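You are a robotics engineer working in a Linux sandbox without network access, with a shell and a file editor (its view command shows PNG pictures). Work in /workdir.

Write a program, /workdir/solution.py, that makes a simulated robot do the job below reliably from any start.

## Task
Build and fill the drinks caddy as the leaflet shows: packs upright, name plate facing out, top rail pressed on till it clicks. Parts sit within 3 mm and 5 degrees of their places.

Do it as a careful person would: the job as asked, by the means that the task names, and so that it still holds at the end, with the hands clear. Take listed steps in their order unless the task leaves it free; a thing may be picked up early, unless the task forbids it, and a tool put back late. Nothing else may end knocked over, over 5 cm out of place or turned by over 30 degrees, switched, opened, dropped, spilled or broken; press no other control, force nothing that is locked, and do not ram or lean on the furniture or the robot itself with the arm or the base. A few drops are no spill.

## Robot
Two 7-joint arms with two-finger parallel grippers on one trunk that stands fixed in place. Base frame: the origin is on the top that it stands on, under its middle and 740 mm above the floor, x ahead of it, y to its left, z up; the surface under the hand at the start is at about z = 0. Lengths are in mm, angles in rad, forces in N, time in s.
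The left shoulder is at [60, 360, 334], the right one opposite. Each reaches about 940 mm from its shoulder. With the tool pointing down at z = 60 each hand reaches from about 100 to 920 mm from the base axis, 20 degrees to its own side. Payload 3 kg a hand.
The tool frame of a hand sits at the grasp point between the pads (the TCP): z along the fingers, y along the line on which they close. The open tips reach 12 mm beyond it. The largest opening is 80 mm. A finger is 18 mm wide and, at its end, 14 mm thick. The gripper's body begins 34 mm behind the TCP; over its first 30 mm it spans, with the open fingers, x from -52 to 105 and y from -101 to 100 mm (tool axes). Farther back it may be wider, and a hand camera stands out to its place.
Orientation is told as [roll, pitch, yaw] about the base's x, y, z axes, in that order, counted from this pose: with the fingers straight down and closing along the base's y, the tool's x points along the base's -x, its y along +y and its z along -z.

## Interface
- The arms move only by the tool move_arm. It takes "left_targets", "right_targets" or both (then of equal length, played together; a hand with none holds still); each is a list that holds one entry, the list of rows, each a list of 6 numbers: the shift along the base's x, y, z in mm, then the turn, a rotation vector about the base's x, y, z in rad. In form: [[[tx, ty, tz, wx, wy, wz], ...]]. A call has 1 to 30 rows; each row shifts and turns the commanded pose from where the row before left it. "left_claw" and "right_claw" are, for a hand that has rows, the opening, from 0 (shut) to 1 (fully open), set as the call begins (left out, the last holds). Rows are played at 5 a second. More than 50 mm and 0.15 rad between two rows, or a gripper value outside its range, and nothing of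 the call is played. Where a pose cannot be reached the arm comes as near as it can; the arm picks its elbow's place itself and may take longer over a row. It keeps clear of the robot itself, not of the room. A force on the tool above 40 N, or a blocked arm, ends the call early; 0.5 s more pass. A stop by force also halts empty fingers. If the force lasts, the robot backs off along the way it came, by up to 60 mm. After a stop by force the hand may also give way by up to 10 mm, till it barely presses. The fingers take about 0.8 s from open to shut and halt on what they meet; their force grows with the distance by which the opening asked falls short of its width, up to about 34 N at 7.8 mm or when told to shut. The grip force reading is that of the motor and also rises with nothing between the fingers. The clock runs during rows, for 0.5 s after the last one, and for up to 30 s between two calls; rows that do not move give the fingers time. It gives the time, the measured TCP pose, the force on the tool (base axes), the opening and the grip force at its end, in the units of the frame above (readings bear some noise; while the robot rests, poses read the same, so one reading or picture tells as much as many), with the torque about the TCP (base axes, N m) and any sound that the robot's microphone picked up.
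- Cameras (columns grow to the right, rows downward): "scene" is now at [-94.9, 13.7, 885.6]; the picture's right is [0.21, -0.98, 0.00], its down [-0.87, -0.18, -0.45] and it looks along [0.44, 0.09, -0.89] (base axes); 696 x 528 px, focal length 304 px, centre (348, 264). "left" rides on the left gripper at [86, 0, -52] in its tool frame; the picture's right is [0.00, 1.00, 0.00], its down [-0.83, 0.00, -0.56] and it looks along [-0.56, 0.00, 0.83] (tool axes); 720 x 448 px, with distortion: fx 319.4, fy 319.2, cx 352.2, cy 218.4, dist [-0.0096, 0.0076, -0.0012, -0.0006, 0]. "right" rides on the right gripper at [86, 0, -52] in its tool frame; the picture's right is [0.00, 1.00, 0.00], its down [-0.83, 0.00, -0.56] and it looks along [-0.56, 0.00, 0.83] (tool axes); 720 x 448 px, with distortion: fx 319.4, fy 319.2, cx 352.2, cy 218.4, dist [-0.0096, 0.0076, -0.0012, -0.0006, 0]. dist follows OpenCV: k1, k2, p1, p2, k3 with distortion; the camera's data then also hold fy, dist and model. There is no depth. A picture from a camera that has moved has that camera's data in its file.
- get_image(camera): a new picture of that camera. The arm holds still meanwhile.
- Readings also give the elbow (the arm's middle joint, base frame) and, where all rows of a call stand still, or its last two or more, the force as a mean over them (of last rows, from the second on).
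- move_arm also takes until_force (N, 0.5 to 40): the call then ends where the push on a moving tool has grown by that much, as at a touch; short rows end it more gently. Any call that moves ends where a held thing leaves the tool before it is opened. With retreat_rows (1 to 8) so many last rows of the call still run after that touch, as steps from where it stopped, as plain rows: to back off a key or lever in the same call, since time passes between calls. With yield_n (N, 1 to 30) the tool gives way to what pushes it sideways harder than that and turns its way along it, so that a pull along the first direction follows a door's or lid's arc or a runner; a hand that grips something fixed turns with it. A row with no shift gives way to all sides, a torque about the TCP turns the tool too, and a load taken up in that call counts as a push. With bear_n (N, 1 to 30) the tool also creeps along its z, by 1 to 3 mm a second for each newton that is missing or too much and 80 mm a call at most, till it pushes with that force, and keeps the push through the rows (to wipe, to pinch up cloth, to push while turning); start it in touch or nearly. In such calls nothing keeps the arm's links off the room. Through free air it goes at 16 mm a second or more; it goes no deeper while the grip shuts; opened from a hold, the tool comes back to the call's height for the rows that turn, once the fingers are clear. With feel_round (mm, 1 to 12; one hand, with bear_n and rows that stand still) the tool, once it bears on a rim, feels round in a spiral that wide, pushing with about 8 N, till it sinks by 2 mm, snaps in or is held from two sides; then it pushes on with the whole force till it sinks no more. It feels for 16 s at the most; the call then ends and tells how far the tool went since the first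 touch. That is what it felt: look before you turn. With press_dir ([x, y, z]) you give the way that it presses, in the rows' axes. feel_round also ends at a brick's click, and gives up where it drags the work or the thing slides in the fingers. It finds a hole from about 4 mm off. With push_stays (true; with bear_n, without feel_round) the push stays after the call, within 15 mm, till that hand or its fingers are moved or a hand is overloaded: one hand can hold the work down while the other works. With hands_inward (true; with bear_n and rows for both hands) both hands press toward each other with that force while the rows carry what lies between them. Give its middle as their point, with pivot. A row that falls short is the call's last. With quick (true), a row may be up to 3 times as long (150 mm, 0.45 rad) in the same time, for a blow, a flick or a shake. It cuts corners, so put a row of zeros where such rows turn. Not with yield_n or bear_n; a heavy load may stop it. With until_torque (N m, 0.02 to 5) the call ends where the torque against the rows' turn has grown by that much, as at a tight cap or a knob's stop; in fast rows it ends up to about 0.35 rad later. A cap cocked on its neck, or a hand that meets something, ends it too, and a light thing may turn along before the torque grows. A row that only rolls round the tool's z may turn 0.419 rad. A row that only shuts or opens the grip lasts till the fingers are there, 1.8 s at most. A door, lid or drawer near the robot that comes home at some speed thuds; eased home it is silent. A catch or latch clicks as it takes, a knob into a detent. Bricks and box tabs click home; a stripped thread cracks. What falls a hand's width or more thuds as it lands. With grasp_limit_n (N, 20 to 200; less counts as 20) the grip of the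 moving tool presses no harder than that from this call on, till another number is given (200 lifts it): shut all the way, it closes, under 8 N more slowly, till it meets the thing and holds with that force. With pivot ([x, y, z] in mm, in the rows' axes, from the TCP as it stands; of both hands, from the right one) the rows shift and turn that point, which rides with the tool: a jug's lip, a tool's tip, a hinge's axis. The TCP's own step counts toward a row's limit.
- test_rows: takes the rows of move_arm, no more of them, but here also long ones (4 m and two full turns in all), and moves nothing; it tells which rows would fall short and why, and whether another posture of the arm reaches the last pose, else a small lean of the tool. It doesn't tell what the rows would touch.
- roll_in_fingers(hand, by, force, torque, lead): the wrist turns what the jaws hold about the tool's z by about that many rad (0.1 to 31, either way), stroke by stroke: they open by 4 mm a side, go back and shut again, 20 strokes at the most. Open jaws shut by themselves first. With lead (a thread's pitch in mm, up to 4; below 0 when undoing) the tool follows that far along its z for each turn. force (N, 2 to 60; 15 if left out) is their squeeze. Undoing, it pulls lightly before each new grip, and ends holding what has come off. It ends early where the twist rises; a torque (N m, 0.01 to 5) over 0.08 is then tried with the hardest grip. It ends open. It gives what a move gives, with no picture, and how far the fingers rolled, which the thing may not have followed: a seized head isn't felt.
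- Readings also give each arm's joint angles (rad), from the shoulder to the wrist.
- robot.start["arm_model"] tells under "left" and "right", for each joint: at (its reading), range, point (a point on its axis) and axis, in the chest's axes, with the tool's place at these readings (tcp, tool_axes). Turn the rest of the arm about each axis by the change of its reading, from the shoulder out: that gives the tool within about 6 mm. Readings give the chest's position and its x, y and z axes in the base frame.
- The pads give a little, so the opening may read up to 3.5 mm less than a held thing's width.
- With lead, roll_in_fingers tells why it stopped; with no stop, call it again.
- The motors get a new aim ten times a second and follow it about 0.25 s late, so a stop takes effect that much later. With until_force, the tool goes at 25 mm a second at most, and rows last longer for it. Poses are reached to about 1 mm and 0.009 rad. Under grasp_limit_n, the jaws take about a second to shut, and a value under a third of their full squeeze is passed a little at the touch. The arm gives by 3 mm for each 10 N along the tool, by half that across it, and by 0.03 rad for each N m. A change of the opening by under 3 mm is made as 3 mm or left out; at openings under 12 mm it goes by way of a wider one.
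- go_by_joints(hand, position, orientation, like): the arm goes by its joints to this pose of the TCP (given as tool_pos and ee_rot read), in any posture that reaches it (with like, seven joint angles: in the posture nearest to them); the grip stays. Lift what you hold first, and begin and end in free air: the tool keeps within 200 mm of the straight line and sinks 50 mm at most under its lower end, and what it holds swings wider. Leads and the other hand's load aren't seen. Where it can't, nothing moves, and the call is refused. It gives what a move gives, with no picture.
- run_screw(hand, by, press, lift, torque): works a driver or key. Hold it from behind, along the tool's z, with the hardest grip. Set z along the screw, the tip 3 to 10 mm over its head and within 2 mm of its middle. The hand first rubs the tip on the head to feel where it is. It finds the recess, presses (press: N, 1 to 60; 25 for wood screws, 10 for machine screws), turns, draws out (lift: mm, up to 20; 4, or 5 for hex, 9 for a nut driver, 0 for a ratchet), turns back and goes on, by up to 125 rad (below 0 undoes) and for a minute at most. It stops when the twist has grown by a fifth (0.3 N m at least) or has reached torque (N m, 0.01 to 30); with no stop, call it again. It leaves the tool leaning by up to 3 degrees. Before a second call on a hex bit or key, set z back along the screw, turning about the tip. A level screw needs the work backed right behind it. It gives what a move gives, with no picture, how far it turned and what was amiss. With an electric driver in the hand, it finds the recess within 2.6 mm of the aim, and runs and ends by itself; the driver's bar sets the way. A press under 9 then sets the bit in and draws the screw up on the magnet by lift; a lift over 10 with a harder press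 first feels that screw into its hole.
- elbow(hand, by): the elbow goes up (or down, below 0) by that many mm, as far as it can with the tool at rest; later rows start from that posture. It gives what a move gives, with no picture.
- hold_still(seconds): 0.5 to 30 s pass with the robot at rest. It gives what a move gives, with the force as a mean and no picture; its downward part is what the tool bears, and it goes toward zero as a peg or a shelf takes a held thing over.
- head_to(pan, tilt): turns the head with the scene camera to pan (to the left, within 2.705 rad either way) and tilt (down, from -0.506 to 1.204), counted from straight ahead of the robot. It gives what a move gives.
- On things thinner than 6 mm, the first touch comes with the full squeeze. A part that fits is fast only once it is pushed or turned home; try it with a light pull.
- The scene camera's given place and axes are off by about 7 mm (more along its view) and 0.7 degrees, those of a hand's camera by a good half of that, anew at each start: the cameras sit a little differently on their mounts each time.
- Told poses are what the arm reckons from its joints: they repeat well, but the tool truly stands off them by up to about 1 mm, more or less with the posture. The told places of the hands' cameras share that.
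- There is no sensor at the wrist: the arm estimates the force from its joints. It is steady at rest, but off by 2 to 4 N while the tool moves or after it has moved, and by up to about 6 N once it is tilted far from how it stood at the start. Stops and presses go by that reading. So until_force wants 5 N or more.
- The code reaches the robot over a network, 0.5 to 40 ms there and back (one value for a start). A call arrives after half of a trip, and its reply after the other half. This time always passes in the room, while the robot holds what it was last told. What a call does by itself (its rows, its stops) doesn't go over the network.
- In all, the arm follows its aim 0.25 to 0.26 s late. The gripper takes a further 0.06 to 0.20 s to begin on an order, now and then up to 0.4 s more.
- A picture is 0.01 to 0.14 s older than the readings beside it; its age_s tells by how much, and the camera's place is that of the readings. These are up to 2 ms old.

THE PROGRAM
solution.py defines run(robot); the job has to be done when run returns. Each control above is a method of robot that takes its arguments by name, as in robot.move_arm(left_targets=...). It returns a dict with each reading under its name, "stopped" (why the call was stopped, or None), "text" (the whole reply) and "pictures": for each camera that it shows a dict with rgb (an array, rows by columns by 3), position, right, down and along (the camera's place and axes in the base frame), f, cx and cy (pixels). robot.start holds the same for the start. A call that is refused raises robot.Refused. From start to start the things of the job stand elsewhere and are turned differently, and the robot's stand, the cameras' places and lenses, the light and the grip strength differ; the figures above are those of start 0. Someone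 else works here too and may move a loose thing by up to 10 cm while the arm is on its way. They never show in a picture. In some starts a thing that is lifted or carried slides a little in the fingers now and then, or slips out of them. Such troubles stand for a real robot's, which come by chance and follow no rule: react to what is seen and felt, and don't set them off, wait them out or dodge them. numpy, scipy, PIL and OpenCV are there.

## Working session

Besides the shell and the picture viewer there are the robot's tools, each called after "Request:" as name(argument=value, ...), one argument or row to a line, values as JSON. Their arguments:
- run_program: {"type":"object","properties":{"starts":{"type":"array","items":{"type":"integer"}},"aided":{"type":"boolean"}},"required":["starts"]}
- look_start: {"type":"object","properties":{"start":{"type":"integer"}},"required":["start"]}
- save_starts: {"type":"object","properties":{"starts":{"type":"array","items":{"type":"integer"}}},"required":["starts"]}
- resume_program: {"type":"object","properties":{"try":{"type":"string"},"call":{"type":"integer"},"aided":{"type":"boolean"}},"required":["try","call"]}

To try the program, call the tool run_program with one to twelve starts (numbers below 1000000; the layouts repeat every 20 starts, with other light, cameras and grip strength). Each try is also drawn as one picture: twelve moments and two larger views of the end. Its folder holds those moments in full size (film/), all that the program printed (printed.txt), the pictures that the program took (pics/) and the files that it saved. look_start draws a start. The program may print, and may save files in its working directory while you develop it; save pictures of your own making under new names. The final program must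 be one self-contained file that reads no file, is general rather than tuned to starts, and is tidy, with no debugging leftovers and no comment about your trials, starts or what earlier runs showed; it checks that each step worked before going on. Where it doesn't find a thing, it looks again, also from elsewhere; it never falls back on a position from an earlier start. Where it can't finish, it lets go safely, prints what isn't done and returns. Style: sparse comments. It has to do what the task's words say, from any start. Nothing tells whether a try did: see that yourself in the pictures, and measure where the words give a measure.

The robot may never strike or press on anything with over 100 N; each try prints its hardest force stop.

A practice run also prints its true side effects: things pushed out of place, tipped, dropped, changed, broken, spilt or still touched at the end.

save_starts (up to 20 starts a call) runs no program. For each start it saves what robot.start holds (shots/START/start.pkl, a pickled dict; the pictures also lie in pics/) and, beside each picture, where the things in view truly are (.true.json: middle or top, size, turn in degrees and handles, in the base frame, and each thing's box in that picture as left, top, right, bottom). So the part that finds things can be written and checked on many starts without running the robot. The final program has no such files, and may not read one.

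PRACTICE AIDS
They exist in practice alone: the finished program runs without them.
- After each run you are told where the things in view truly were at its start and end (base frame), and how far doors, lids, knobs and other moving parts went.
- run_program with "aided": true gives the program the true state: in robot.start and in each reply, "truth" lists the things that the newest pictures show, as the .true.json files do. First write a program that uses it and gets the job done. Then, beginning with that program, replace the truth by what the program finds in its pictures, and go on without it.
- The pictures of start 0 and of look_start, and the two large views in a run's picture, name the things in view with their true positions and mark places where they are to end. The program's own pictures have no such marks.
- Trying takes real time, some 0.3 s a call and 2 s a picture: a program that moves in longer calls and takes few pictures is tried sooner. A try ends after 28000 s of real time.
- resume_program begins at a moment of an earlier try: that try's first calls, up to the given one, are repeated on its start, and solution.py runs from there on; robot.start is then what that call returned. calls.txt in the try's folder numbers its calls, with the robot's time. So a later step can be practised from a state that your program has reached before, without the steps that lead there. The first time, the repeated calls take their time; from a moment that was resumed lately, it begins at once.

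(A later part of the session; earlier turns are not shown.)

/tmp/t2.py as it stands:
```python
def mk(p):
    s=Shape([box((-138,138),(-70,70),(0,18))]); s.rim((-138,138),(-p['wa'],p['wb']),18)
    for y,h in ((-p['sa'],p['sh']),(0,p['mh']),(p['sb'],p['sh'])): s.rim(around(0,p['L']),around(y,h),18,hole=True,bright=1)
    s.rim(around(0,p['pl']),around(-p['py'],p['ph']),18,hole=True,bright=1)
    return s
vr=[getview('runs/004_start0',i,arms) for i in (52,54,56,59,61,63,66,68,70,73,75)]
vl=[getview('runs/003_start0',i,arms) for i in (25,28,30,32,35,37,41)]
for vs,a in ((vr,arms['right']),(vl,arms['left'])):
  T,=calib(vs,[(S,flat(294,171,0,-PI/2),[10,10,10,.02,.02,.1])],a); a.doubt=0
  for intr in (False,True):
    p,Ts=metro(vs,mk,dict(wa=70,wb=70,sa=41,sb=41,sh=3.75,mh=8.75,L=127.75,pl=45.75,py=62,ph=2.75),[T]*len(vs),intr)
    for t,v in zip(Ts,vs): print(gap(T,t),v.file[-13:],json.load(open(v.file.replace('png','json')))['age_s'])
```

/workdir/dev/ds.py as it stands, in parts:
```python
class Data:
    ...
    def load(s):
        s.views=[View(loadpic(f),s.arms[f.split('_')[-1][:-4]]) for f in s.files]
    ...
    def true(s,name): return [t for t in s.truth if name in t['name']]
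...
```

```bash
cd /workdir && cat src/c_vision.py src/d_search.py
```

```text
# ---------------------------------------------------------------- fitting shapes to pictures

PIXEL_NOISE = 0.7
POSE_NOISE = np.array([0.4, 0.4, 0.4, 0.001, 0.001, 0.001])
MOUNT_NOISE = np.array([3, 3, 4, 0.007, 0.007, 0.007])
RESTING = np.array([8, 8, 0.7, 0.003, 0.003, 0.1])
ANYHOW = np.array([8, 8, 6, 0.1, 0.1, 0.1])
GROW = np.array([[-1.0], [1.0]])


def camera_pose(picture):
    axes = np.array([picture[k] for k in ("right", "down", "along")]).T
    return pose(picture["position"], Rotation.from_matrix(axes).as_matrix())


class View:
    """One picture of a hand camera, with the tool's pose when it was taken."""

    def __init__(self, picture, arm):
        self.arm, self.rgb = arm, picture["rgb"].astype(np.float32)
        self.told = camera_pose(picture)
        self.tool = self.told @ inv(arm.mount)
        self.f = np.array([picture["f"], picture.get("fy", picture["f"])])
        self.centre = np.array([picture["cx"], picture["cy"]])
        self.dist = np.array(picture.get("dist", np.zeros(5)), float)
        self.size = np.array(self.rgb.shape[1::-1])
        self.free = np.zeros(self.rgb.shape[:2], np.uint8)
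        self.free[4:-4, 4:-4] = 1
        for low, high in finger_boxes(arm.width) + GROW * (1.5 + arm.doubt):
            corners = self.project(apply(self.tool, np.where(CORNERS > 0, high, low)))
            cv2.fillConvexPoly(self.free, cv2.convexHull(corners.astype(np.int32)), 0)

    @property
    def camera(self):
        return self.told @ self.arm.mount_error

    def project(self, points):
        c = apply(inv(self.camera), points)
        z = np.maximum(c[..., 2], 1.0)
        x, y = c[..., 0] / z, c[..., 1] / z
        r = np.minimum(x * x + y * y, 3.0)
        k1, k2, p1, p2 = self.dist[:4]
        g = 1 + r * (k1 + r * k2)
        uv = np.stack([x * g + 2 * p1 * x * y + p2 * (r + 2 * x * x),
                       y * g + 2 * p2 * x * y + p1 * (r + 2 * y * y)], -1)
        return np.where(c[..., 2:] > 10, uv * self.f + self.centre, -1e3)

    def sample(self, uv, image=None):
        image = self.rgb if image is None else image
        grid = uv.reshape(len(uv), -1, 2).astype(np.float32)
        out = cv2.remap(image, grid, None, cv2.INTER_LINEAR, borderMode=cv2.BORDER_REPLICATE)
        return out.reshape(uv.shape[:-1] + image.shape[2:])

    def sees(self, points, screens=()):
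        """Which points lie in the picture and behind neither the fingers nor a (shape, pose) of screens."""
        ok = self.sample(self.project(points), self.free) > 0
        for shape, T in screens:
            back = inv(T)
            ok[ok] = ~hidden(apply(back, self.camera[:3, 3]), apply(back, points[ok]), shape.boxes - GROW * 0.6)
        return ok


class Edges:
    """Contrast profiles across the visible edges of a shape, in one view."""
    STEP = 0.5

    def __init__(self, view, shape, T, reach, screens=()):
        R, camera = T[:3, :3], view.camera
        e = shape.outline(apply(inv(T), camera[:3, 3]))
        a, b = apply(T, e[:, :3]), apply(T, e[:, 3:6])
        ray = camera[:3, 3] - (a + b) / 2
        ray /= norm(ray)[:, None]
        facing = np.stack([(ray * (e[:, k:k + 3] @ R.T)).sum(1) for k in (6, 9)], 1)
        along = view.project(b) - view.project(a)
        ok = (facing.max(1) > 0.05) & (norm(along) > 2.5)
        ok &= view.sees(np.vstack([a, b]), [(shape, T), *screens]).reshape(2, -1).all(0)
        self.view, self.index, self.count = view, np.flatnonzero(ok), ok.sum()
        if not self.count:
            return
        e, a, b, along, facing = e[ok], a[ok], b[ok], along[ok], facing[ok]
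        self.points, self.weight = (a + b) / 2, np.minimum(norm(along), 20) / 20
        runs = np.abs(e[:, 3:6] - e[:, :3]).argmax(1)
        totals = np.bincount(runs, self.weight)
        self.share = self.weight * np.minimum(np.sqrt(totals.max() / totals[runs]), 4)
        normal = along[:, ::-1] * (1, -1) / norm(along)[:, None]
        c = apply(inv(camera), self.points)
        slope = normal * view.f / c[:, 2:]
        self.slope = np.c_[slope, -(slope * c[:, :2]).sum(1) / c[:, 2]] @ camera[:3, :3].T

        self.half = int(reach / self.STEP) + 2
        offsets = np.arange(-self.half - 2, self.half + 3) * self.STEP
        spots = view.project(a[:, None] + (b - a)[:, None] * np.linspace(0.05, 0.95, 9)[:, None])
        colour = view.sample(spots[:, :, None] + normal[:, None, None] * offsets[:, None]).mean(1)
        change = (colour[:, 4:] + colour[:, 3:-1] - colour[:, 1:-3] - colour[:, :-4]) / 3
        change /= colour.mean(2, keepdims=True).mean(1, keepdims=True) + 12
        grey = change.mean(2)
        tint = norm(change - grey[..., None])
        inward = -np.sign((self.slope * (e[:, 9:12] @ R.T)).sum(1))
        sign = (e[:, 12] * inward * (facing[:, 0] > 0.05))[:, None]
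        grey = np.where(sign == 0, grey, np.maximum(grey * sign, 0))
        self.contrast = np.hypot(grey, np.where(sign == 0, 1.0, 0.5) * tint)
        self.response = self.contrast ** 2 / (self.contrast ** 2 + 0.04 ** 2)
        self.crest = self.response * (self.contrast / (cv2.dilate(self.contrast, np.ones((1, 9))) + 1e-6)) ** 2

    def jacobian(self, origin):
        return np.c_[self.slope, np.cross(self.points - origin, self.slope)]

    def score(self, origin, twists, slack):
        """Summed edge evidence, within slack pixels, with the shape moved by each twist."""
        crest = cv2.GaussianBlur(cv2.dilate(self.crest, np.ones((1, 2 * int(slack) + 1))), (0, 1), slack + 0.3)
        k = np.rint(twists @ self.jacobian(origin).T / self.STEP).astype(int)
        return crest[np.arange(self.count), np.clip(k + self.half, 0, 2 * self.half)] @ self.share

    def match(self, spread):
        """Offset in pixels to the likeliest contrast peak of each edge, and that peak's response."""
        c = self.contrast
        at = np.arange(1 - self.half, self.half) * self.STEP
        peak = (c[:, 1:-1] >= c[:, :-2]) & (c[:, 1:-1] > c[:, 2:])
        merit = peak * np.sqrt(c[:, 1:-1]) * np.exp(-0.5 * (at / spread) ** 2)
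        k, rows = merit.argmax(1), np.arange(self.count)
        lo, mid, hi = c[rows, k], c[rows, k + 1], c[rows, k + 2]
        fine = np.clip(0.5 * (lo - hi) / np.minimum(lo - 2 * mid + hi, -1e-9), -0.5, 0.5)
        return at[k] + fine * self.STEP, self.response[rows, k + 1] * peak[rows, k]

    def equations(self, origin, spread, loose=True):
        """Normal equations for the shape's twist about origin; loose allows for the error of the told pose."""
        offset, response = self.match(spread)
        w = self.weight * response * np.maximum(1 - (offset / (2 * spread)) ** 2, 0) ** 2 / PIXEL_NOISE ** 2
        J = self.jacobian(origin)
        H, g = J.T @ (J * w[:, None]), J.T @ (w * offset)
        keep = np.eye(6) - loose * H @ np.linalg.inv(H + np.diag(POSE_NOISE ** -2.0))
        return keep @ H, keep @ g


def edges_in(views, shape, T, reach, screens=()):
    return [edges for edges in (Edges(view, shape, T, reach, screens) for view in views) if edges.count > 2]


def support(views, shape, T, screens=()):
    """The share of the shape's visible edges that the pictures bear out."""
    found = edges_in(views, shape, T, 3, screens)
    total = sum((e.crest[:, e.half - 1:e.half + 2].max(1) * e.share).sum() for e in found)
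    return total / (sum(e.share.sum() for e in found) + 1.5)


def snap(views, shape, T, spans, screens=()):
    """T moved to where the edges agree best, within spans (a twist's six limits, in the shape's axes)."""
    spans, turn = np.array(spans, float), np.kron(np.eye(2), T[:3, :3])
    found = edges_in(views, shape, T, 0, screens)
    if not found:
        return T
    pace = np.abs(np.vstack([edges.jacobian(T[:3, 3]) for edges in found]) @ turn)
    found = edges_in(views, shape, T, np.percentile(pace @ spans, 90) + 3, screens)
    pace = np.percentile(pace, 95, axis=0)
    slack = 0.8
    while np.prod(2 * np.ceil(spans * pace / slack) + 1) > 4000:
        slack *= 1.15
    counts = np.ceil(spans * pace / slack)
    cell, best = spans / np.maximum(counts, 1), np.zeros((1, 6))
    while True:
        grid = np.stack(np.meshgrid(*[np.arange(-n, n + 1) for n in counts]), -1).reshape(-1, 6)
        twists = np.unique((best[:, None] + grid * cell).reshape(-1, 6).round(6), axis=0)
        score = sum(edges.score(T[:3, 3], twists @ turn.T, slack) for edges in found)
        score *= 1 - 0.04 * norm(twists / (spans + 1e-9)) ** 2
        best = twists[np.argsort(-score)[:max(8, 2000 // 3 ** np.count_nonzero(spans))]]
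        if slack < 1:
            return nudged(T, turn @ best[0])
        slack, cell, counts = slack / 2, cell / 2, np.minimum(counts, 1)


def fit(views, shape, T, sigmas=RESTING, screens=(), spreads=(2, 1.3, 1), prior=None, axes=np.eye(3)):
    """The pose that suits the edges best; sigmas (in axes) tell how far it may lie from the prior."""
    prior = T if prior is None else prior
    turn = np.kron(np.eye(2), axes)
    stiffness = turn @ np.diag(np.asarray(sigmas) ** -2.0) @ turn.T
    for spread in spreads:
        H, g = stiffness.copy(), stiffness @ gap(T, prior)
        for edges in edges_in(views, shape, T, 2 * spread + 1, screens):
            h, pull = edges.equations(T[:3, 3], spread)
            H, g = H + h, g + pull
        T = nudged(T, np.linalg.solve(H, g))
    return T


def calibrate(arm, views, thing):
    """Finds how the hand's camera truly sits, together with the pose of a resting thing."""
    shape, prior = thing.shape, thing.T
    stiffness = np.r_[MOUNT_NOISE, RESTING] ** -2.0
    for spans in ((16, 16, 12, 0, 0, 0.04), (7, 7, 5, 0, 0, 0.02), (4, 4, 3, 0, 0, 0.01), None, None, None):
        H, g = np.diag(stiffness), stiffness * np.r_[gap(arm.mount_error, np.eye(4)), gap(thing.T, prior)]
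        for view in views:
            T = thing.T
            if spans:
                T = fit([view], shape, snap([view], shape, T, spans), (5, 5, 5, 0.01, 0.01, 0.02))
            if support([view], shape, T) < 0.45:
                continue
            h, pull = Edges(view, shape, T, 3).equations(T[:3, 3], 1)
            R, arm_of_turn = view.camera[:3, :3], T[:3, 3] - view.camera[:3, 3]
            A = np.c_[-np.kron(np.eye(2), R), np.eye(6)]
            A[:3, 3:6] = -np.cross(R.T, arm_of_turn).T
            H, g = H + A.T @ h @ A, g + A.T @ (pull + h @ gap(thing.T, T))
        step = np.linalg.solve(H, g)
        arm.mount_error = arm.mount_error @ pose(step[:3], rot(step[3:6]))
        thing.T = nudged(thing.T, step[6:])
    return np.sqrt(np.diag(np.linalg.inv(H)))[:6]


# ---------------------------------------------------------------- searching the pictures

class Level:
    """What the views agree to see in one level plane: edge strength by direction, on a grid."""
    DIRECTIONS = 24

    def __init__(self, views, z, region, step, blur=3):
        self.views, self.z, self.step = views, z, step
        self.xs, self.ys = (np.arange(lo, hi, step) for lo, hi in region)
        grid = np.stack(np.meshgrid(self.xs, self.ys, [z], indexing="ij"), -1)[:, :, 0]
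        self.pixels = [view.project(grid).astype(np.float32) for view in views]
        self.seen = [cv2.erode(view.sample(uv, view.free), np.ones((3, 3))) for view, uv in zip(views, self.pixels)]
        self.strength = np.zeros((self.DIRECTIONS,) + grid.shape[:2], np.float32)
        angles = np.arange(self.DIRECTIONS) * 2 * PI / self.DIRECTIONS
        for view, uv, seen in zip(views, self.pixels, self.seen):
            image = cv2.GaussianBlur(np.log(view.sample(uv) + 12), (0, 0), 0.7)
            gx, gy = (cv2.Sobel(image, cv2.CV_32F, *order) / 8 for order in ((0, 1), (1, 0)))
            xx, xy, yy = (cv2.blur((a * b).mean(2), (2, 2)) for a, b in ((gx, gx), (gx, gy), (gy, gy)))
            energy = xx + yy
            scale = seen / (0.5 * energy + 0.5 * cv2.dilate(energy, np.ones((3, 3))) + 0.03 ** 2)
            for k, angle in enumerate(angles):
                lined = ((yy - xx) * float(np.cos(angle)) - 2 * xy * float(np.sin(angle))) * scale
                self.strength[k] += cv2.dilate(np.maximum(lined, 0) ** 2, np.ones((blur, blur)))
        self.count = np.sum(self.seen, 0, dtype=np.float32) + 0.7
        self.strength /= self.count

    def mean(self, images):
        return sum(v.sample(uv, image) * seen[..., None]
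                   for v, uv, seen, image in zip(self.views, self.pixels, self.seen, images)) / self.count[..., None]

    def match(self, lines, yaws):
        """For each grid point, how well an outline (rows of middle and direction) fits there at best, and its yaw."""
        lengthwise = np.abs(lines[:, 2]) > 0.5
        weights = np.where(lengthwise, 0.7 / lengthwise.sum(), 0.3 / (~lengthwise).sum()).astype(np.float32)
        pad = int(norm(lines[:, :2]).max() / self.step) + 2
        padded = np.pad(self.strength, ((0, 0), (pad, pad), (pad, pad)))
        rows, columns = self.count.shape
        best, turned = np.zeros((2, rows, columns), np.float32)
        for yaw in yaws:
            R = rot(EZ * yaw)[:2, :2]
            offsets = np.rint(lines[:, :2] @ R.T / self.step).astype(int) + pad
            kinds = np.rint((np.arctan2(lines[:, 3], lines[:, 2]) + yaw) / PI * self.DIRECTIONS).astype(int)
            score = np.zeros_like(best)
            for (i, j), k, weight in zip(offsets, kinds % self.DIRECTIONS, weights):
                score += weight * padded[k, i:i + rows, j:j + columns]
            turned[score > best] = yaw
            best = np.maximum(best, score)
        return best, turned

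    def peaks(self, score, turned, count, apart):
        size = 2 * int(apart / self.step) + 1
        i, j = np.nonzero((score >= cv2.dilate(score, np.ones((size, size)))) & (score > 0))
        order = np.argsort(-score[i, j])[:count]
        return [(score[a, b], flat(self.xs[a], self.ys[b], self.z, turned[a, b])) for a, b in zip(i[order], j[order])]


def top_outline(shape, R=np.eye(3)):
    """For a shape resting with axes R: the edges of its upper face, and the heights of that face and of its foot."""
    a, b = shape.edges[:, :3] @ R.T, shape.edges[:, 3:6] @ R.T
    middle = (shape.lo + shape.hi) / 2 @ R.T
    level = np.abs(a[:, 2] - b[:, 2]) < 0.1
    top = a[level, 2].max()
    upper = level & (a[:, 2] > top - 0.5)
    lines = np.c_[((a + b) / 2 - middle)[upper, :2], ((b - a) / norm(b - a)[:, None])[upper, :2]]
    return lines, pose((-middle[0], -middle[1], -top), R), top - (np.array([shape.lo, shape.hi]) @ R[2]).min()


def candidates(views, shape, floor, region, count, R=np.eye(3), step=1.5, yaws=(0, PI), blur=3):
    """Poses where the shape may rest on the floor height, the likeliest first."""
    lines, below, height = top_outline(shape, R)
    reach = norm(lines[:, :2]).max()
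    level = Level(views, floor + height, np.array(region) + (-reach, reach), step, blur)
    score, turned = level.match(lines[::len(lines) // 80 + 1], np.arange(*yaws, blur * step / reach))
    return [T @ below for _, T in level.peaks(score, turned, count, 4)]
```

```bash
cd /workdir && cat src/e_arm.py src/f_cell.py; cat dev/dv.py dev/ds.py dev/run_survey.py dev/fake.py dev/mk.sh dev/r.sh
```

```text
# ---------------------------------------------------------------- arms

DOWN = np.diag([-1.0, 1.0, -1.0])
STILL = [0.0] * 6


def pointing(yaw, tilt=0.0):
    """Tool axes; a tilt above 0 leans the wrist away from the camera's side."""
    return rot(EZ * yaw) @ rot(EY * tilt) @ DOWN


class Arm:
    def __init__(self, robot, side):
        self.robot, self.side = robot, side
        start, model = robot.start, robot.start["arm_model"][side]
        chest = pose(start["chest position"], np.array(start["chest axes"]).T)
        self.zero, self.limits = np.array(model["at"]), np.array(model["range"])
        self.points, self.axes = apply(chest, model["point"]), np.array(model["axis"]) @ chest[:3, :3].T
        self.axes /= norm(self.axes)[:, None]
        self.zero_tool = chest @ pose(model["tcp"], np.array(model["tool_axes"]).T)
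        self.shoulder = self.points[0]
        self.read(start)
        self.aim = self.T
        self.mount = inv(self.T) @ camera_pose(start["pictures"][side])
        self.mount_error, self.doubt = np.eye(4), 6.0
        self.held = self.grasp = None

    def read(self, reply):
        side = self.side
        self.T = pose(reply[side + "_tool_pos"], Rotation.from_euler("xyz", reply[side + "_ee_rot"]).as_matrix() @ DOWN)
        self.q, self.width = np.array(reply[side + "_joint angles"]), reply[side + "_width"]
        self.force, self.stopped, self.text = np.array(reply[side + "_force"]), reply["stopped"], reply["text"]

    def forward(self, q):
        """Tool poses, and each joint's point and axis, for rows of joint angles."""
        R, t = np.tile(np.eye(3), (len(q), 1, 1)), np.zeros((len(q), 3))
        points, axes = np.empty((2, len(q), 7, 3))
        for i in range(7):
            points[:, i], axes[:, i] = R @ self.points[i] + t, R @ self.axes[i]
            R = R @ Rotation.from_rotvec(np.outer(q[:, i] - self.zero[i], self.axes[i])).as_matrix()
            t = points[:, i] - R @ self.points[i]
        T = np.tile(np.eye(4), (len(q), 1, 1))
        T[:, :3, :3], T[:, :3, 3] = R, t
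        return T @ self.zero_tool, points, axes

    def postures(self, targets):
        """Joint angles with the elbow straight up for each tool pose, and how awkward each is (over 10: out of reach)."""
        targets = np.reshape(targets, (-1, 4, 4))
        wrist = targets[:, :3, 3] - 210 * targets[:, :3, 2] - self.shoulder
        q = np.tile([0.0, 0.35, 0.0, 2.0, 0.0, 0.8, 0.0], (len(targets), 1))
        q[:, 0] = np.arctan2(wrist[:, 1], wrist[:, 0]) * self.axes[0, 2]
        turn = self.forward(q)[0][:, :3, :3].transpose(0, 2, 1) @ targets[:, :3, :3]
        q[:, 6] = np.arctan2(turn[:, 1, 0] - turn[:, 0, 1], turn[:, 0, 0] + turn[:, 1, 1])
        q[:, 6] *= np.sign(self.axes[6] @ self.zero_tool[:3, 2])
        for _ in range(25):
            T, points, axes = self.forward(q)
            error = np.c_[(targets[:, :3, 3] - T[:, :3, 3]) / 300,
                          rotvec(targets[:, :3, :3] @ T[:, :3, :3].transpose(0, 2, 1))]
            J = np.concatenate([np.cross(axes, T[:, None, :3, 3] - points) / 300, axes], 2)
            J[:, 2] = 0
            step = (J @ np.linalg.solve(J.transpose(0, 2, 1) @ J + 1e-3 * np.eye(6), error[..., None]))[..., 0]
            q += step / np.maximum(1, np.abs(step).max(1, keepdims=True) / 0.35)
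            if np.abs(step).max() < 1e-5:
                break
        middle = self.limits.mean(1)
        q = middle + wrap(q - middle)
        slack = np.c_[q - self.limits[:, 0], self.limits[:, 1] - q, (q[:, 3] - 0.55) / 2,
                      norm(np.cross(axes[:, 4], axes[:, 6])) - 0.05]
        cost = (np.maximum(1 - slack / 0.45, 0) ** 2).sum(1) * 4 + 0.2 * q[:, 4] ** 2
        return q, np.where((slack.min(1) < 0.05) | (norm(error) > 2e-3), 100, cost)

    def rows(self, rows, opening=None, **options):
        """Plays rows of shifts and turns; tells whether something stopped them."""
        if opening is not None:
            options[self.side + "_claw"] = float(np.clip(opening / 80, 0, 1))
        for first in range(0, len(rows), 30):
            part = [[float(value) for value in row] for row in rows[first:first + 30]]
            self.read(self.robot.move_arm(**{self.side + "_targets": [part]}, **options))
            for row in part:
                self.aim = nudged(self.aim, np.array(row))
            if self.stopped:
                self.aim = self.T
                return True
        return False

    def follow(self, poses, opening=None, rest=0, **options):
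        rows = [gap(a, b) for a, b in zip([self.aim, *poses], poses)]
        return self.rows(rows + [STILL] * rest, opening, **options)

    def shift(self, by, step=45.0, opening=None, rest=0, **options):
        return self.follow(line(self.aim, shifted(self.aim, by), step), opening, rest, **options)

    def arrived(self, T):
        error = gap(self.T, T)
        return norm(error[:3]) < 5 and norm(error[3:]) < 0.04

    def sweep(self, poses):
        """Rows' poses through the given ones, along the paths that turning the joints evenly gives."""
        q, cost = self.postures(poses)
        if cost[1:].max() > 10:
            return None
        if cost[0] > 10:
            q[0] = self.q
        reached, path = self.forward(q)[0], []
        for k in range(1, len(q)):
            share = np.linspace(0, 1, 41)
            dense = self.forward(q[k - 1] + np.outer(share, q[k] - q[k - 1]))[0]
            steps = np.maximum(norm(np.diff(dense[:, :3, 3], axis=0)) / 44,
                               norm(rotvec(dense[1:, :3, :3] @ dense[:-1, :3, :3].transpose(0, 2, 1))) / 0.135)
            length = np.r_[0, np.cumsum(steps)]
            share = np.interp(np.linspace(0, length[-1], int(length[-1]) + 2)[1:], length, share)
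            share[-1] = 1
            before, after = gap(reached[k - 1], poses[k - 1]), gap(reached[k], poses[k])
            way = self.forward(q[k - 1] + np.outer(share, q[k] - q[k - 1]))[0]
            path += [nudged(T, before + s * (after - before)) for T, s in zip(way, share)]
        return [T for a, b in zip([poses[0], *path], path) for T in line(a, b, 49, 0.148)]

    def viewpoint(self, at, distance, yaw, tilt):
        """The tool pose that aims the camera at a point."""
        R = pointing(yaw, tilt)
        return pose(np.asarray(at, float) - R @ (distance * self.mount[:3, 2] + self.mount[:3, 3]), R)

    def look(self):
        return View(self.robot.get_image(camera=self.side)["pictures"][self.side], self)


# ---------------------------------------------------------------- moving about the table

class Cell:
    """The two arms, what is known to stand round them, and safe ways between poses."""

    def __init__(self, robot):
        self.robot = robot
        self.arms = {side: Arm(robot, side) for side in ("left", "right")}
        self.things, self.parked = [], set()
        unknown = Shape([box((100, 600), (-520, 660), (0, 105))])
        envelope = Shape([box((-330, 330), (-2, 2), (0, 300))])
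        self.unseen = [Thing("parts", unknown, np.eye(4)), Thing("leaflet", envelope, leaning(LEAFLET_X, 180))]

    def obstacles(self, skip=()):
        rows = [solids(thing.shape.boxes, thing.T) for thing in self.things + self.unseen if thing not in skip]
        return np.vstack([solids(ROOM, np.eye(4))] + rows)

    def clearance(self, arm, poses, width=80.0):
        """The least gap that the hand and its load leave at these tool poses."""
        moving = [solids(np.vstack([HAND, finger_boxes(arm.width if arm.held else width)]), poses)]
        if arm.held:
            moving.append(solids(arm.held.shape.boxes, np.array(poses) @ inv(arm.grasp)))
        return separation(np.vstack(moving), self.obstacles([arm.held]))

    def route(self, arm, target):
        """The shortest of a few ways to the target that keeps clear of everything."""
        start, best = arm.aim, (-np.inf, None)
        wanted = min(25, self.clearance(arm, [start]) - 1, self.clearance(arm, [target]) - 1)

        def raised(T, z):
            return shifted(T, EZ * max(z - T[2, 3], 0))

        def ready(T):
            out = T[:2, 3] - arm.shoulder[:2]
            reach = np.clip(norm(out), 380, 520 if T[0, 3] < 400 else 400)
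            return pose(np.r_[arm.shoulder[:2] + out * reach / norm(out), 290], pointing(np.arctan2(-T[0, 1], T[1, 1])))

        ways = [[]] + [[raised(start, z), raised(target, z)] for z in (150, 190, 230, 280)]
        ways += [[ready(start), raised(target, 230)], [raised(start, 230), ready(target)], [ready(start), ready(target)]]
        ways += [[raised(start, start[2, 3] + 50), *way, raised(target, target[2, 3] + 50)] for way in ways[-3:]]
        for way in ways:
            way = [T for T in way if min(norm(T - start).max(), norm(T - target).max()) > 1e-6]
            path = arm.sweep([start, *way, target])
            if path is not None:
                dense = [T for a, b in zip([start, *path], path) for T in line(a, b, 20, 0.08)]
                room = self.clearance(arm, dense)
                if room >= wanted:
                    return path
                best = max(best, (room, path), key=lambda item: item[0])
        if best[0] < min(3, wanted - 2):
            raise Trouble("the %s hand has no clear way" % arm.side)
        return best[1]

    def travel(self, arm, target, opening=None, rest=2):
        for other in self.arms.values():
            if other is not arm and other.side not in self.parked:
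                self.park(other)
        self.parked.discard(arm.side)
        self.go(arm, target, opening, rest)

    def go(self, arm, target, opening=None, rest=0):
        arm.follow(self.route(arm, target), opening, rest)
        if not arm.arrived(target):
            raise Trouble("the %s hand fell short" % arm.side)

    def park(self, arm):
        outward = np.sign(arm.shoulder[1])
        self.go(arm, pose(arm.shoulder * (1, 1, 0) + (300, 290 * outward, 290), pointing(0.3 * outward)))
        self.parked.add(arm.side)

    def view(self, arm, T):
        self.travel(arm, T)
        return arm.look()

    def usable(self, arm, poses, margin=25.0):
        """Those of the poses that the arm reaches with room to spare, the easiest first."""
        cost = arm.postures(poses)[1]
        return [poses[k] for k in np.argsort(cost) if cost[k] < 3 and self.clearance(arm, [poses[k]]) > margin]

    def varied(self, arm, poses, count):
        """A few usable poses that differ most in their axes, in an order that is quick to visit."""
        poses = self.usable(arm, poses)
        chosen = poses[:1]
        while len(chosen) < min(count, len(poses)):
            chosen.append(max(poses, key=lambda T: min(norm(gap(T, other)[3:]) for other in chosen)))
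        rolls = arm.postures(chosen)[0][:, 6] if chosen else []
        chosen = [chosen[k] for k in np.argsort(rolls)]
        return chosen[::-1] if chosen and arm.q[6] > np.mean(rolls) else chosen


def leaning(x, y):
    return flat(x, y, 0, -PI / 2) @ pose(R=rot(-EX * LEAFLET_LEAN))
import json,glob,os,sys,pickle,time
from PIL import Image
np.set_printoptions(precision=3,suppress=True,linewidth=170)
class FakeArm:
    def __init__(s,start,hand):
        p=start['pictures'][hand]
        ax=Rotation.from_matrix(np.array([p[k] for k in ('right','down','along')]).T).as_matrix()
        tool=pose(start[hand+'_tool_pos'],Rotation.from_euler('xyz',start[hand+'_ee_rot']).as_matrix()@np.diag([-1.,1,-1]))
        s.mount=inv(tool)@pose(p['position'],ax); s.mount_error=np.eye(4); s.width=80.; s.doubt=6.; s.name=hand
def loadpic(f):
    d=json.load(open(f.replace('.png','.json'))); d['rgb']=np.array(Image.open(f).convert('RGB')); return d
def getview(run,i,arms,width=80):
    f=glob.glob(f'{run}/pics/{i:03d}_[lr]*.png')[0]; h=f.split('_')[-1][:-4]
    arms[h].width=width
    v=View(loadpic(f),arms[h]); v.file=f; return v
def draw(v,items,scale=2,screens=(),gamma=0.8,crop=None):
    im=(255*(v.rgb/255)**gamma).astype(np.uint8); im=cv2.resize(im,None,fx=scale,fy=scale,interpolation=cv2.INTER_CUBIC)
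    for shape,T in items:
        E=Edges(v,shape,T,4,screens)
        if not E.count: continue
        off,r=E.match(1.5); ed=shape.outline(apply(inv(T),v.camera[:3,3]))
        for k,o,rr in zip(E.index,off,r):
            uv=(v.project(apply(T,ed[k,:6].reshape(2,3)))+.5)*scale-.5
            col=(0,255,0) if abs(o)<0.7 and rr>.3 else (255,255,0) if abs(o)<1.5 and rr>.3 else (255,0,0)
            m=uv.mean(0); uv=m+(uv-m)*0.6
            cv2.line(im,tuple((uv[0]*16).astype(int)),tuple((uv[1]*16).astype(int)),col,1,cv2.LINE_AA,4)
    return np.ascontiguousarray(im[::-1,::-1])
def save(ims,f='v/a.png',cols=2):
    h=max(i.shape[0] for i in ims); w=max(i.shape[1] for i in ims)
    M=np.zeros((h*((len(ims)+cols-1)//cols),w*cols,3),np.uint8)
    for k,i in enumerate(ims): M[(k//cols)*h:(k//cols)*h+i.shape[0],(k%cols)*w:(k%cols)*w+i.shape[1]]=i
    Image.fromarray(M).save(f)
class Data:
    def __init__(s,d):
        s.dir=d; D=json.load(open(d+'/data.json')); s.truth=D['truth']; s.arms={}
        for h in ('left','right'):
            a=FakeArm.__new__(FakeArm); a.mount=np.array(D['mount'][h]); a.mount_error=np.eye(4); a.width=80; a.doubt=6; a.side=h; s.arms[h]=a
        s.files=[f for f in sorted(glob.glob(d+'/pics/*_[lr]*.png')) if '/000_' not in f]; s.tags=D['log']; s.load()
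    def load(s):
        s.views=[View(loadpic(f),s.arms[f.split('_')[-1][:-4]]) for f in s.files]
    def of(s,side=None,tag=None): return [v for v,t in zip(s.views,s.tags) if side in (None,v.arm.side) and tag in (None,t)]
    def true(s,name): return [t for t in s.truth if name in t['name']]
    def tT(s,t,dy=0): return flat(t['centre'][0],t['centre'][1],t['foot_top_z'][0],np.radians(t['yaw'])+dy)
    def cal(s):
        f=s.dir+'/cal.pkl'
        if os.path.exists(f):
            c=pickle.load(open(f,'rb'))
        else:
            c={}
            for h,a in s.arms.items():
                b=Thing('base',BASE,s.tT(s.true('base')[0])); calibrate(a,s.of(h,"base"),b); c[h]=a.mount_error
            pickle.dump(c,open(f,'wb'))
        for h,a in s.arms.items(): a.mount_error=c[h]; a.doubt=0
        s.load(); return s
DIRS=sorted(d[:-10] for d in glob.glob('runs/00[7-9]_*/data.json'))
def err(T,t,sym=PI):
    e=gap(t,T); y=(yaw_of(T)-yaw_of(t)+sym/2)%sym-sym/2
    return '%5.1f %5.1f %5.1f %5.1f'%(*e[:3],np.degrees(y))

import json, time
def run(robot):
    t0=time.time()
    cell=Cell(robot); L,R=cell.arms['left'],cell.arms['right']; truth={}; log=[]
    def note(rep):
        for t in rep.get('truth',[]) if isinstance(rep.get('truth',[]),list) else rep['truth']['things']:
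            truth[t['name']+str([round(c/15) for c in t['centre']])]=t
    note(robot.start)
    def view(arm,T,tag):
        try: cell.travel(arm,T)
        except Trouble as e: print('TROUBLE',tag,e,arm.text[-400:]); return
        rep=robot.get_image(camera=arm.side); note(rep)
        q,c=arm.postures([T])
        print(tag,arm.side,np.round(T[:3,3]),'q',arm.q,'ik',np.round(q[0],2),'cost %.1f'%c[0],'real %.0f'%(time.time()-t0)); log.append(tag)
    base=[t for t in truth.values() if t['name']=='caddy base'][0]['centre']
    for k,(at,d,yaw,tilt) in enumerate([((400,520,0),370,0,.6),((380,200,0),400,-.6,.6),((340,480,30),290,1.0,.45)]):
        view(L,L.viewpoint(at,d,yaw,tilt),'survey')
    def calib(arm):
        c=[arm.viewpoint((base[0],base[1],18),d,y,t) for y in np.arange(12)*PI/6 for t,d in ((0.7,240),(0.35,240),(-0.05,250))]
        for T in cell.varied(arm,c,6): view(arm,T,'base')
    calib(L); calib(R)
    for k,(at,d,yaw,tilt) in enumerate([((330,60,0),400,.6,.6),((450,-120,0),400,0,.6),((450,-400,0),400,0,.6),((420,-330,20),320,1.6,.1),((380,-170,20),320,3.0,.1),((400,-130,20),300,0,0.1),((400,-100,20),320,-1.2,0.1)]):
        view(R,R.viewpoint(at,d,yaw,tilt),'survey')
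    json.dump(dict(truth=list(truth.values()),log=log,mount={k:a.mount.tolist() for k,a in cell.arms.items()}),open('data.json','w'))
class FakeRobot:
    class Refused(Exception): pass
    def __init__(s,n):
        s.start=pickle.load(open(f'shots/{n}/start.pkl','rb')); s.state=dict(s.start); s.rows=0
        s.start['truth']=json.load(open(f'shots/{n}/pics/000_scene.true.json'))['things']
    def move_arm(s,**k):
        for h in ('left','right'):
            if h+'_targets' in k:
                T=pose(s.state[h+'_tool_pos'],Rotation.from_euler('xyz',s.state[h+'_ee_rot']).as_matrix()@DOWN)
                for r in k[h+'_targets'][0]:
                    assert norm(np.array(r[:3]))<=50 and norm(np.array(r[3:]))<=.15,r
                    T=nudged(T,np.array(r)); s.rows+=1
                s.state[h+'_tool_pos']=T[:3,3]; s.state[h+'_ee_rot']=Rotation.from_matrix(T[:3,:3]@DOWN).as_euler('xyz')
        return s.state
    def get_image(s,camera): return s.start
#!/bin/bash
cd /workdir; cat src/[a-y]_*.py "$@" > solution.py; python3 -m py_compile solution.py
#!/bin/bash
cd /workdir; cat src/[a-y]_*.py dev/dv.py "$@" > /tmp/_r$$.py; python3 /tmp/_r$$.py; rm /tmp/_r$$.py
```

View /workdir/start0/pics/000_scene.png

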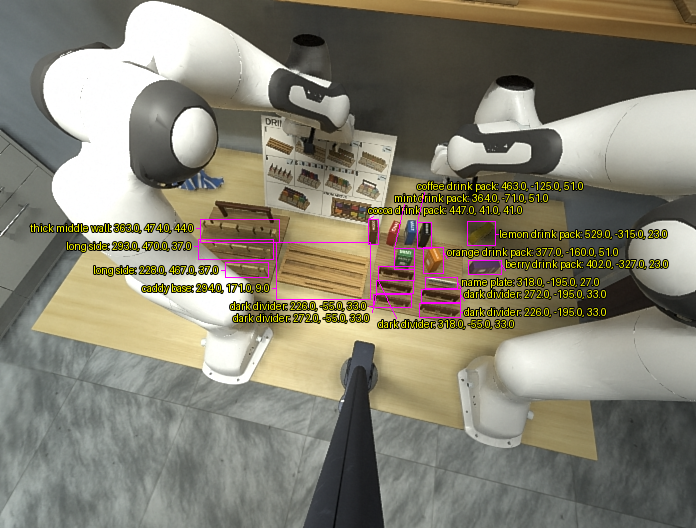

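```bash
cd /workdir && cat dev/mont.py dev/t1.py dev/t2.py; ls shots; ls runs/007_start101 runs/007_start101/pics; cat runs/007_start101/printed.txt | cut -c1-100; python3 -c "
import json
D=json.load(open('runs/007_start101/data.json'))
for t in D['truth']: print(t)
"
```

```text
import sys
from PIL import Image, ImageDraw
import numpy as np
def mont(files,out,cols=2,rot=True,scale=1.0,gamma=1.0):
    ims=[]
    for f in files:
        im=Image.open(f).convert('RGB')
        if rot and 'scene' not in f and 'film' not in f: im=im.rotate(180)
        if gamma!=1: im=Image.fromarray((255*(np.array(im)/255.)**gamma).astype(np.uint8))
        if scale!=1: im=im.resize((int(im.width*scale),int(im.height*scale)),Image.LANCZOS)
        ImageDraw.Draw(im).text((3,3),f.split('/')[-1],fill=(255,255,0))
        ims.append(im)
    w=max(i.width for i in ims); h=max(i.height for i in ims)
    M=Image.new('RGB',(w*cols,h*((len(ims)+cols-1)//cols)))
    for i,im in enumerate(ims): M.paste(im,((i%cols)*w,(i//cols)*h))
    M.save(out)
if __name__=='__main__':
    import argparse,glob
    a=argparse.ArgumentParser(); a.add_argument('dir'); a.add_argument('ids',nargs='*'); a.add_argument('-c',type=int,default=2); a.add_argument('-s',type=float,default=1); a.add_argument('-g',type=float,default=1); a.add_argument('-o',default='v/m.png'); a.add_argument('-n',action='store_true')
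    a=a.parse_args()
    fs=[]
    for i in a.ids: fs+=sorted(glob.glob(f'{a.dir}/pics/{int(i):03d}_*.png'))
    mont(fs,a.o,a.c,not a.n,a.s,a.g)
for d in DIRS:
    D=Data(d); t0=time.time(); tb=D.tT(D.true('base')[0])
    for h,a in D.arms.items():
      for off in ([4,-3,0,0,0,.02],[-5,6,0,0,0,-.02]):
        a.mount_error=np.eye(4)
        b=Thing('base',BASE,nudged(tb,np.array(off))); sd=calibrate(a,D.of(h,'base'),b)
        print(d[-3:],h[0],np.round(gap(np.eye(4),a.mount_error)*[1,1,1,1e3,1e3,1e3],1),err(b.T,tb),np.round([support([v],BASE,b.T) for v in D.of(h,'base')],2),np.round(sd*[1,1,1,1e3,1e3,1e3],1),'%.1f'%(time.time()-t0))
D=Data('runs/007_start103'); tb=D.tT(D.true('base')[0]); a=D.arms['right']
b=Thing('base',BASE,nudged(tb,np.array([4,-3,0,0,0,.02]))); calibrate(a,D.of('right','base'),b)
save([draw(v,[(BASE,b.T)],1.4) for v in D.of('right','base')])
0
1
10
11
12
13
14
15
16
17
18
19
2
3
4
5
6
7
8
9
runs/007_start101:
calls.txt
data.json
film
film.png
pics
printed.txt
solution.py

runs/007_start101/pics:
000_left.json
000_left.png
000_right.json
000_right.png
000_scene.json
000_scene.png
004_left.json
004_left.png
006_left.json
006_left.png
009_left.json
009_left.png
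011_left.json
011_left.png
014_left.json
014_left.png
016_left.json
016_left.png
018_left.json
018_left.png
021_left.json
021_left.png
023_left.json
023_left.png
028_right.json
028_right.png
030_right.json
030_right.png
033_right.json
033_right.png
035_right.json
035_right.png
038_right.json
038_right.png
040_right.json
040_right.png
043_right.json
043_right.png
045_right.json
045_right.png
048_right.json
048_right.png
050_right.json
050_right.png
053_right.json
053_right.png
056_right.json
056_right.png
058_right.json
058_right.png
survey left [443. 519. 278.] q [-0.288  0.014 -0.023  2.164 -0.173  1.538 -0.253] ik [-0.31  0.02  0
survey left [415. 175. 308.] q [ 0.133 -0.037  0.372  2.138 -0.044  1.635 -0.093] ik [ 0.51 -0.04  0
survey left [347. 490. 233.] q [-0.396 -0.323 -0.136  2.655  0.173  1.215  0.382] ik [-0.53 -0.32  0
base left [318. 234. 161.] q [ 0.009 -0.269  0.136  2.889  0.822  1.016  0.55 ] ik [ 0.14 -0.27  0. 
base left [293. 185. 172.] q [ 0.159 -0.344  0.428  2.834  0.391  0.969  0.265] ik [ 0.56 -0.32  0. 
base left [338. 156. 161.] q [0.148 0.131 0.456 2.398 0.003 1.328 0.093] ik [0.61 0.11 0.   2.4  0.0
base left [289. 181. 172.] q [ 0.344 -0.396  0.485  2.892 -0.093  0.855 -0.726] ik [ 0.78 -0.35  0. 
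base left [343. 217. 170.] q [ 0.515 -0.38  -0.066  2.951  0.026  0.604 -2.183] ik [ 0.46 -0.38  0. 
base left [343. 154. 170.] q [ 0.761 -0.267 -0.15   2.84  -0.061  0.618 -2.997] ik [ 0.63 -0.26  0. 
base right [294. 181. 171.] q [0.679 0.372 0.429 2.075 0.295 0.738 1.384] ik [1.09 0.34 0.   2.06 0.
base right [288. 127. 160.] q [0.417 0.291 0.794 2.323 1.925 0.084 0.792] ik [1.19 0.2  0.   2.36 1.
base right [319. 235. 160.] q [ 1.     1.161  0.353  0.686 -0.202  2.025  0.199] ik [1.14 1.14 0.   
base right [290. 125. 170.] q [ 0.532  0.23   0.583  2.3   -0.18   0.613 -0.325] ik [ 1.13  0.19  0.
base right [284. 189. 171.] q [ 0.731  0.452  0.578  1.96  -0.705  1.012 -0.901] ik [ 1.26  0.38  0.
base right [318. 238. 170.] q [ 0.415  0.738  0.887  1.735 -0.641  1.04  -2.644] ik [ 1.16  0.52  0.
survey right [367.  84. 307.] q [0.574 0.387 0.382 1.613 0.068 1.73  0.365] ik [0.9  0.37 0.   1.6  
survey right [ 494. -121.  307.] q [0.265 0.211 0.154 1.836 0.201 1.649 0.384] ik [0.41 0.21 0.   1.
survey right [ 494. -401.  307.] q [ 0.028  0.07  -0.106  2.012 -0.037  1.658 -0.072] ik [-0.07  0.0
survey right [ 423. -400.  240.] q [ 0.106 -0.436 -0.194  2.768 -0.258  0.81  -1.487] ik [-0.08 -0.4
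survey right [ 450. -179.  240.] q [ 0.595 -0.258 -0.154  2.635 -0.154  0.684 -2.438] ik [ 0.45 -0.2
survey right [ 339. -131.  223.] q [ 0.319 -0.379  0.358  2.738  0.257  0.859  0.469] ik [ 0.67 -0.3
survey right [374. -35. 240.] q [ 0.162 -0.208  0.62   2.531  0.314  0.764  1.752] ik [ 0.78 -0.17  
{'name': 'caddy base', 'centre': [289.0, 185.0, 9.0], 'size': [276.0, 140.0, 18.0], 'yaw': -89.0, 'tilt': 0, 'foot_top_z': [0.0, 18.0]}
{'name': 'long side', 'centre': [232.0, 502.0, 37.0], 'size': [254.0, 6.0, 54.0], 'yaw': -89.0, 'tilt': 0, 'foot_top_z': [10.0, 64.0]}
{'name': 'long side', 'centre': [297.0, 503.0, 37.0], 'size': [254.0, 6.0, 54.0], 'yaw': -89.0, 'tilt': 0, 'foot_top_z': [10.0, 64.0]}
{'name': 'thick middle wall', 'centre': [367.0, 504.0, 44.0], 'size': [254.0, 16.0, 68.0], 'yaw': -89.0, 'tilt': 0, 'foot_top_z': [10.0, 78.0]}
{'name': 'dark divider', 'centre': [226.0, -55.0, 33.0], 'size': [6.0, 106.0, 46.0], 'yaw': 0.0, 'tilt': 0, 'foot_top_z': [10.0, 56.0]}
{'name': 'dark divider', 'centre': [226.0, -195.0, 33.0], 'size': [6.0, 106.0, 46.0], 'yaw': 0.0, 'tilt': 0, 'foot_top_z': [10.0, 56.0]}
{'name': 'dark divider', 'centre': [272.0, -55.0, 33.0], 'size': [6.0, 106.0, 46.0], 'yaw': 0.0, 'tilt': 0, 'foot_top_z': [10.0, 56.0]}
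{'name': 'dark divider', 'centre': [272.0, -195.0, 33.0], 'size': [6.0, 106.0, 46.0], 'yaw': 0.0, 'tilt': 0, 'foot_top_z': [10.0, 56.0]}
{'name': 'dark divider', 'centre': [318.0, -55.0, 33.0], 'size': [6.0, 106.0, 46.0], 'yaw': 0.0, 'tilt': 0, 'foot_top_z': [10.0, 56.0]}
{'name': 'name plate', 'centre': [318.0, -195.0, 27.0], 'size': [90.0, 4.0, 34.0], 'yaw': -90.0, 'tilt': 0, 'foot_top_z': [10.0, 44.0]}
{'name': 'orange drink pack', 'centre': [543.0, -135.0, 23.0], 'size': [46.0, 26.0, 82.0], 'yaw': 103.0, 'tilt': 90, 'foot_top_z': [0.0, 46.0]}
{'name': 'cocoa drink pack', 'centre': [369.0, -151.0, 51.0], 'size': [46.0, 26.0, 82.0], 'yaw': -178.0, 'tilt': 0, 'foot_top_z': [10.0, 92.0]}
{'name': 'lemon drink pack', 'centre': [537.0, -243.0, 23.0], 'size': [46.0, 26.0, 82.0], 'yaw': -2.0, 'tilt': 90, 'foot_top_z': [0.0, 46.0]}
{'name': 'mint drink pack', 'centre': [437.0, -169.0, 51.0], 'size': [46.0, 26.0, 82.0], 'yaw': -173.0, 'tilt': 0, 'foot_top_z': [10.0, 92.0]}
{'name': 'berry drink pack', 'centre': [364.0, -221.0, 51.0], 'size': [46.0, 26.0, 82.0], 'yaw': -13.0, 'tilt': 0, 'foot_top_z': [10.0, 92.0]}
{'name': 'coffee drink pack', 'centre': [409.0, 53.0, 41.0], 'size': [46.0, 26.0, 82.0], 'yaw': -148.0, 'tilt': 0, 'foot_top_z': [0.0, 82.0]}
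```

```bash
cd /workdir && python3 -c "
import json,glob
for d in sorted(glob.glob('runs/007*/data.json')):
    D=json.load(open(d)); print(d,[t['name'].split()[0] for t in D['truth']])
for n in range(20):
    T=json.load(open(f'shots/{n}/pics/000_scene.true.json'))['things']
    print(n,' | '.join('%s %d,%d,%d y%d t%d'%(t['name'].split()[0][:6],*t['centre'],t['yaw'],t['tilt']) for t in T if 'pack' in t['name'] or 'base' in t['name']))
"
```

```text
runs/007_start101/data.json ['caddy', 'long', 'long', 'thick', 'dark', 'dark', 'dark', 'dark', 'dark', 'name', 'orange', 'cocoa', 'lemon', 'mint', 'berry', 'coffee']
runs/007_start102/data.json ['caddy', 'long', 'long', 'thick', 'dark', 'dark', 'dark', 'dark', 'dark', 'name', 'orange', 'cocoa', 'lemon', 'mint', 'berry', 'coffee']
runs/007_start103/data.json ['caddy', 'long', 'long', 'thick', 'dark', 'dark', 'dark', 'dark', 'dark', 'name', 'orange', 'cocoa', 'lemon', 'mint', 'berry', 'coffee']
runs/007_start104/data.json ['caddy', 'long', 'long', 'thick', 'dark', 'dark', 'dark', 'dark', 'dark', 'name', 'orange', 'cocoa', 'lemon', 'mint', 'berry', 'coffee']
runs/007_start105/data.json ['caddy', 'long', 'long', 'thick', 'dark', 'dark', 'dark', 'dark', 'dark', 'name', 'orange', 'cocoa', 'lemon', 'mint', 'berry', 'coffee']
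runs/007_start113/data.json ['caddy', 'long', 'long', 'thick', 'dark', 'dark', 'dark', 'dark', 'dark', 'name', 'orange', 'cocoa', 'lemon', 'mint', 'berry', 'coffee']
0 caddy 294,171,9 y-90 t0 | orange 377,-160,51 y-152 t0 | cocoa 447,41,41 y-169 t0 | lemon 529,-315,23 y56 t90 | mint 364,-71,51 y-89 t0 | berry 402,-327,23 y105 t90 | coffee 463,-125,51 y5 t0
1 caddy 289,185,9 y-89 t0 | orange 543,-135,23 y103 t90 | cocoa 369,-151,51 y-178 t0 | lemon 537,-243,23 y-2 t90 | mint 437,-169,51 y-173 t0 | berry 364,-221,51 y-13 t0 | coffee 409,53,41 y-148 t0
2 caddy 246,75,9 y-6 t0 | orange 412,-51,41 y-4 t0 | cocoa 379,-260,51 y-90 t0 | lemon 445,-331,51 y-90 t0 | mint 378,-116,51 y-90 t0 | berry 379,-332,51 y-90 t0 | coffee 445,-259,51 y-90 t0
3 caddy 293,180,9 y-90 t0 | orange 411,51,41 y-58 t0 | cocoa 380,-161,51 y-90 t0 | lemon 450,-324,13 y175 t90 | mint 366,-33,51 y162 t0 | berry 380,-233,51 y-90 t0 | coffee 432,-152,51 y-70 t0
4 caddy 329,180,9 y130 t0 | orange 461,-77,51 y174 t0 | cocoa 365,-158,51 y149 t0 | lemon 437,-237,51 y-135 t0 | mint 380,-17,51 y-90 t0 | berry 380,-233,51 y-90 t0 | coffee 427,-146,51 y2 t0
5 caddy 232,89,9 y-157 t0 | orange 529,-169,15 y113 t89 | cocoa 365,-304,51 y-80 t0 | lemon 519,-387,13 y75 t90 | mint 365,-128,51 y-117 t0 | berry 354,-369,51 y5 t0 | coffee 417,-169,51 y88 t0
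6 caddy 243,84,9 y155 t0 | orange 443,-46,41 y-7 t0 | cocoa 363,-261,51 y18 t0 | lemon 524,-318,13 y-85 t90 | mint 469,-184,51 y-68 t0 | berry 371,-325,51 y77 t0 | coffee 446,-261,51 y-90 t0
7 caddy 242,185,9 y-87 t0 | orange 452,-86,51 y150 t0 | cocoa 376,-153,51 y-88 t0 | lemon 531,-266,13 y70 t90 | mint 351,-19,51 y-171 t0 | berry 410,-318,13 y179 t90 | coffee 529,-122,23 y21 t90
8 caddy 258,196,9 y178 t0 | orange 457,-92,51 y-123 t0 | cocoa 396,-165,51 y37 t0 | lemon 446,-233,51 y-90 t0 | mint 420,-23,51 y106 t0 | berry 380,-233,51 y-90 t0 | coffee 544,-143,23 y0 t90
9 caddy 322,213,9 y-178 t0 | orange 446,-89,51 y-90 t0 | cocoa 380,-161,51 y-90 t0 | lemon 533,-265,13 y86 t90 | mint 362,-15,51 y-171 t0 | berry 380,-233,51 y-90 t0 | coffee 446,-161,51 y-90 t0
10 caddy 300,208,9 y-177 t0 | orange 446,-89,51 y-90 t0 | cocoa 380,-161,51 y-90 t0 | lemon 446,-233,51 y-90 t0 | mint 379,-4,51 y-27 t0 | berry 380,-233,51 y-90 t0 | coffee 446,-161,51 y-90 t0
11 caddy 318,184,9 y-96 t0 | orange 460,-49,51 y81 t0 | cocoa 376,-164,51 y-91 t0 | lemon 459,-260,51 y-177 t0 | mint 378,-20,51 y-91 t0 | berry 392,-242,51 y100 t0 | coffee 442,-165,51 y-91 t0
12 caddy 236,184,9 y-161 t0 | orange 537,-61,15 y-67 t89 | cocoa 380,-161,51 y-90 t0 | lemon 448,-330,23 y68 t90 | mint 399,-7,51 y75 t0 | berry 380,-233,51 y-90 t0 | coffee 465,-178,51 y2 t0
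13 caddy 293,187,9 y6 t0 | orange 271,74,22 y12 t77 | cocoa 380,-141,51 y176 t0 | lemon 446,-233,51 y-90 t0 | mint 407,10,51 y92 t0 | berry 390,-247,51 y43 t0 | coffee 375,-67,51 y158 t0
14 caddy 298,180,9 y-88 t0 | orange 466,-189,51 y-65 t0 | cocoa 412,-150,51 y-94 t0 | lemon 468,-252,51 y25 t0 | mint 380,-17,51 y-90 t0 | berry 408,-255,51 y104 t0 | coffee 419,47,41 y91 t0
15 caddy 293,180,9 y-90 t0 | orange 446,-89,51 y-90 t0 | cocoa 367,-95,51 y-4 t0 | lemon 446,-233,51 y-90 t0 | mint 366,-24,51 y-25 t0 | berry 380,-233,51 y-90 t0 | coffee 358,-153,51 y-3 t0
16 caddy 274,189,9 y-165 t0 | orange 443,-87,51 y-88 t0 | cocoa 369,-201,51 y171 t0 | lemon 544,-210,23 y117 t90 | mint 375,-17,51 y-88 t0 | berry 396,-261,51 y-89 t0 | coffee 445,-159,51 y-88 t0 | chai 367,-145,51 y86 t0
17 caddy 298,159,9 y179 t0 | orange 446,-89,51 y-90 t0 | cocoa 380,-161,51 y-90 t0 | lemon 501,-329,13 y-160 t90 | mint 365,-22,51 y-31 t0 | berry 369,-264,51 y134 t0 | coffee 446,-161,51 y-90 t0
18 caddy 258,92,9 y-31 t0 | orange 446,-189,51 y-90 t0 | cocoa 380,-261,51 y-90 t0 | lemon 444,-437,23 y75 t90 | mint 403,-93,51 y80 t0 | berry 380,-333,51 y-90 t0 | coffee 531,-295,13 y67 t90
19 caddy 305,182,9 y83 t0 | orange 380,-81,51 y-2 t0 | cocoa 380,-161,51 y-90 t0 | lemon 433,-331,23 y86 t90 | mint 380,-17,51 y-90 t0 | berry 376,-258,51 y-59 t0 | coffee 446,-161,51 y-90 t0
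```

```bash
cd /workdir && python3 dev/mont.py runs/007_start101 4 6 9 43 45 48 50 53 56 58 -c 3 -s 0.85 -g 0.8
```

```text
(no output)
```

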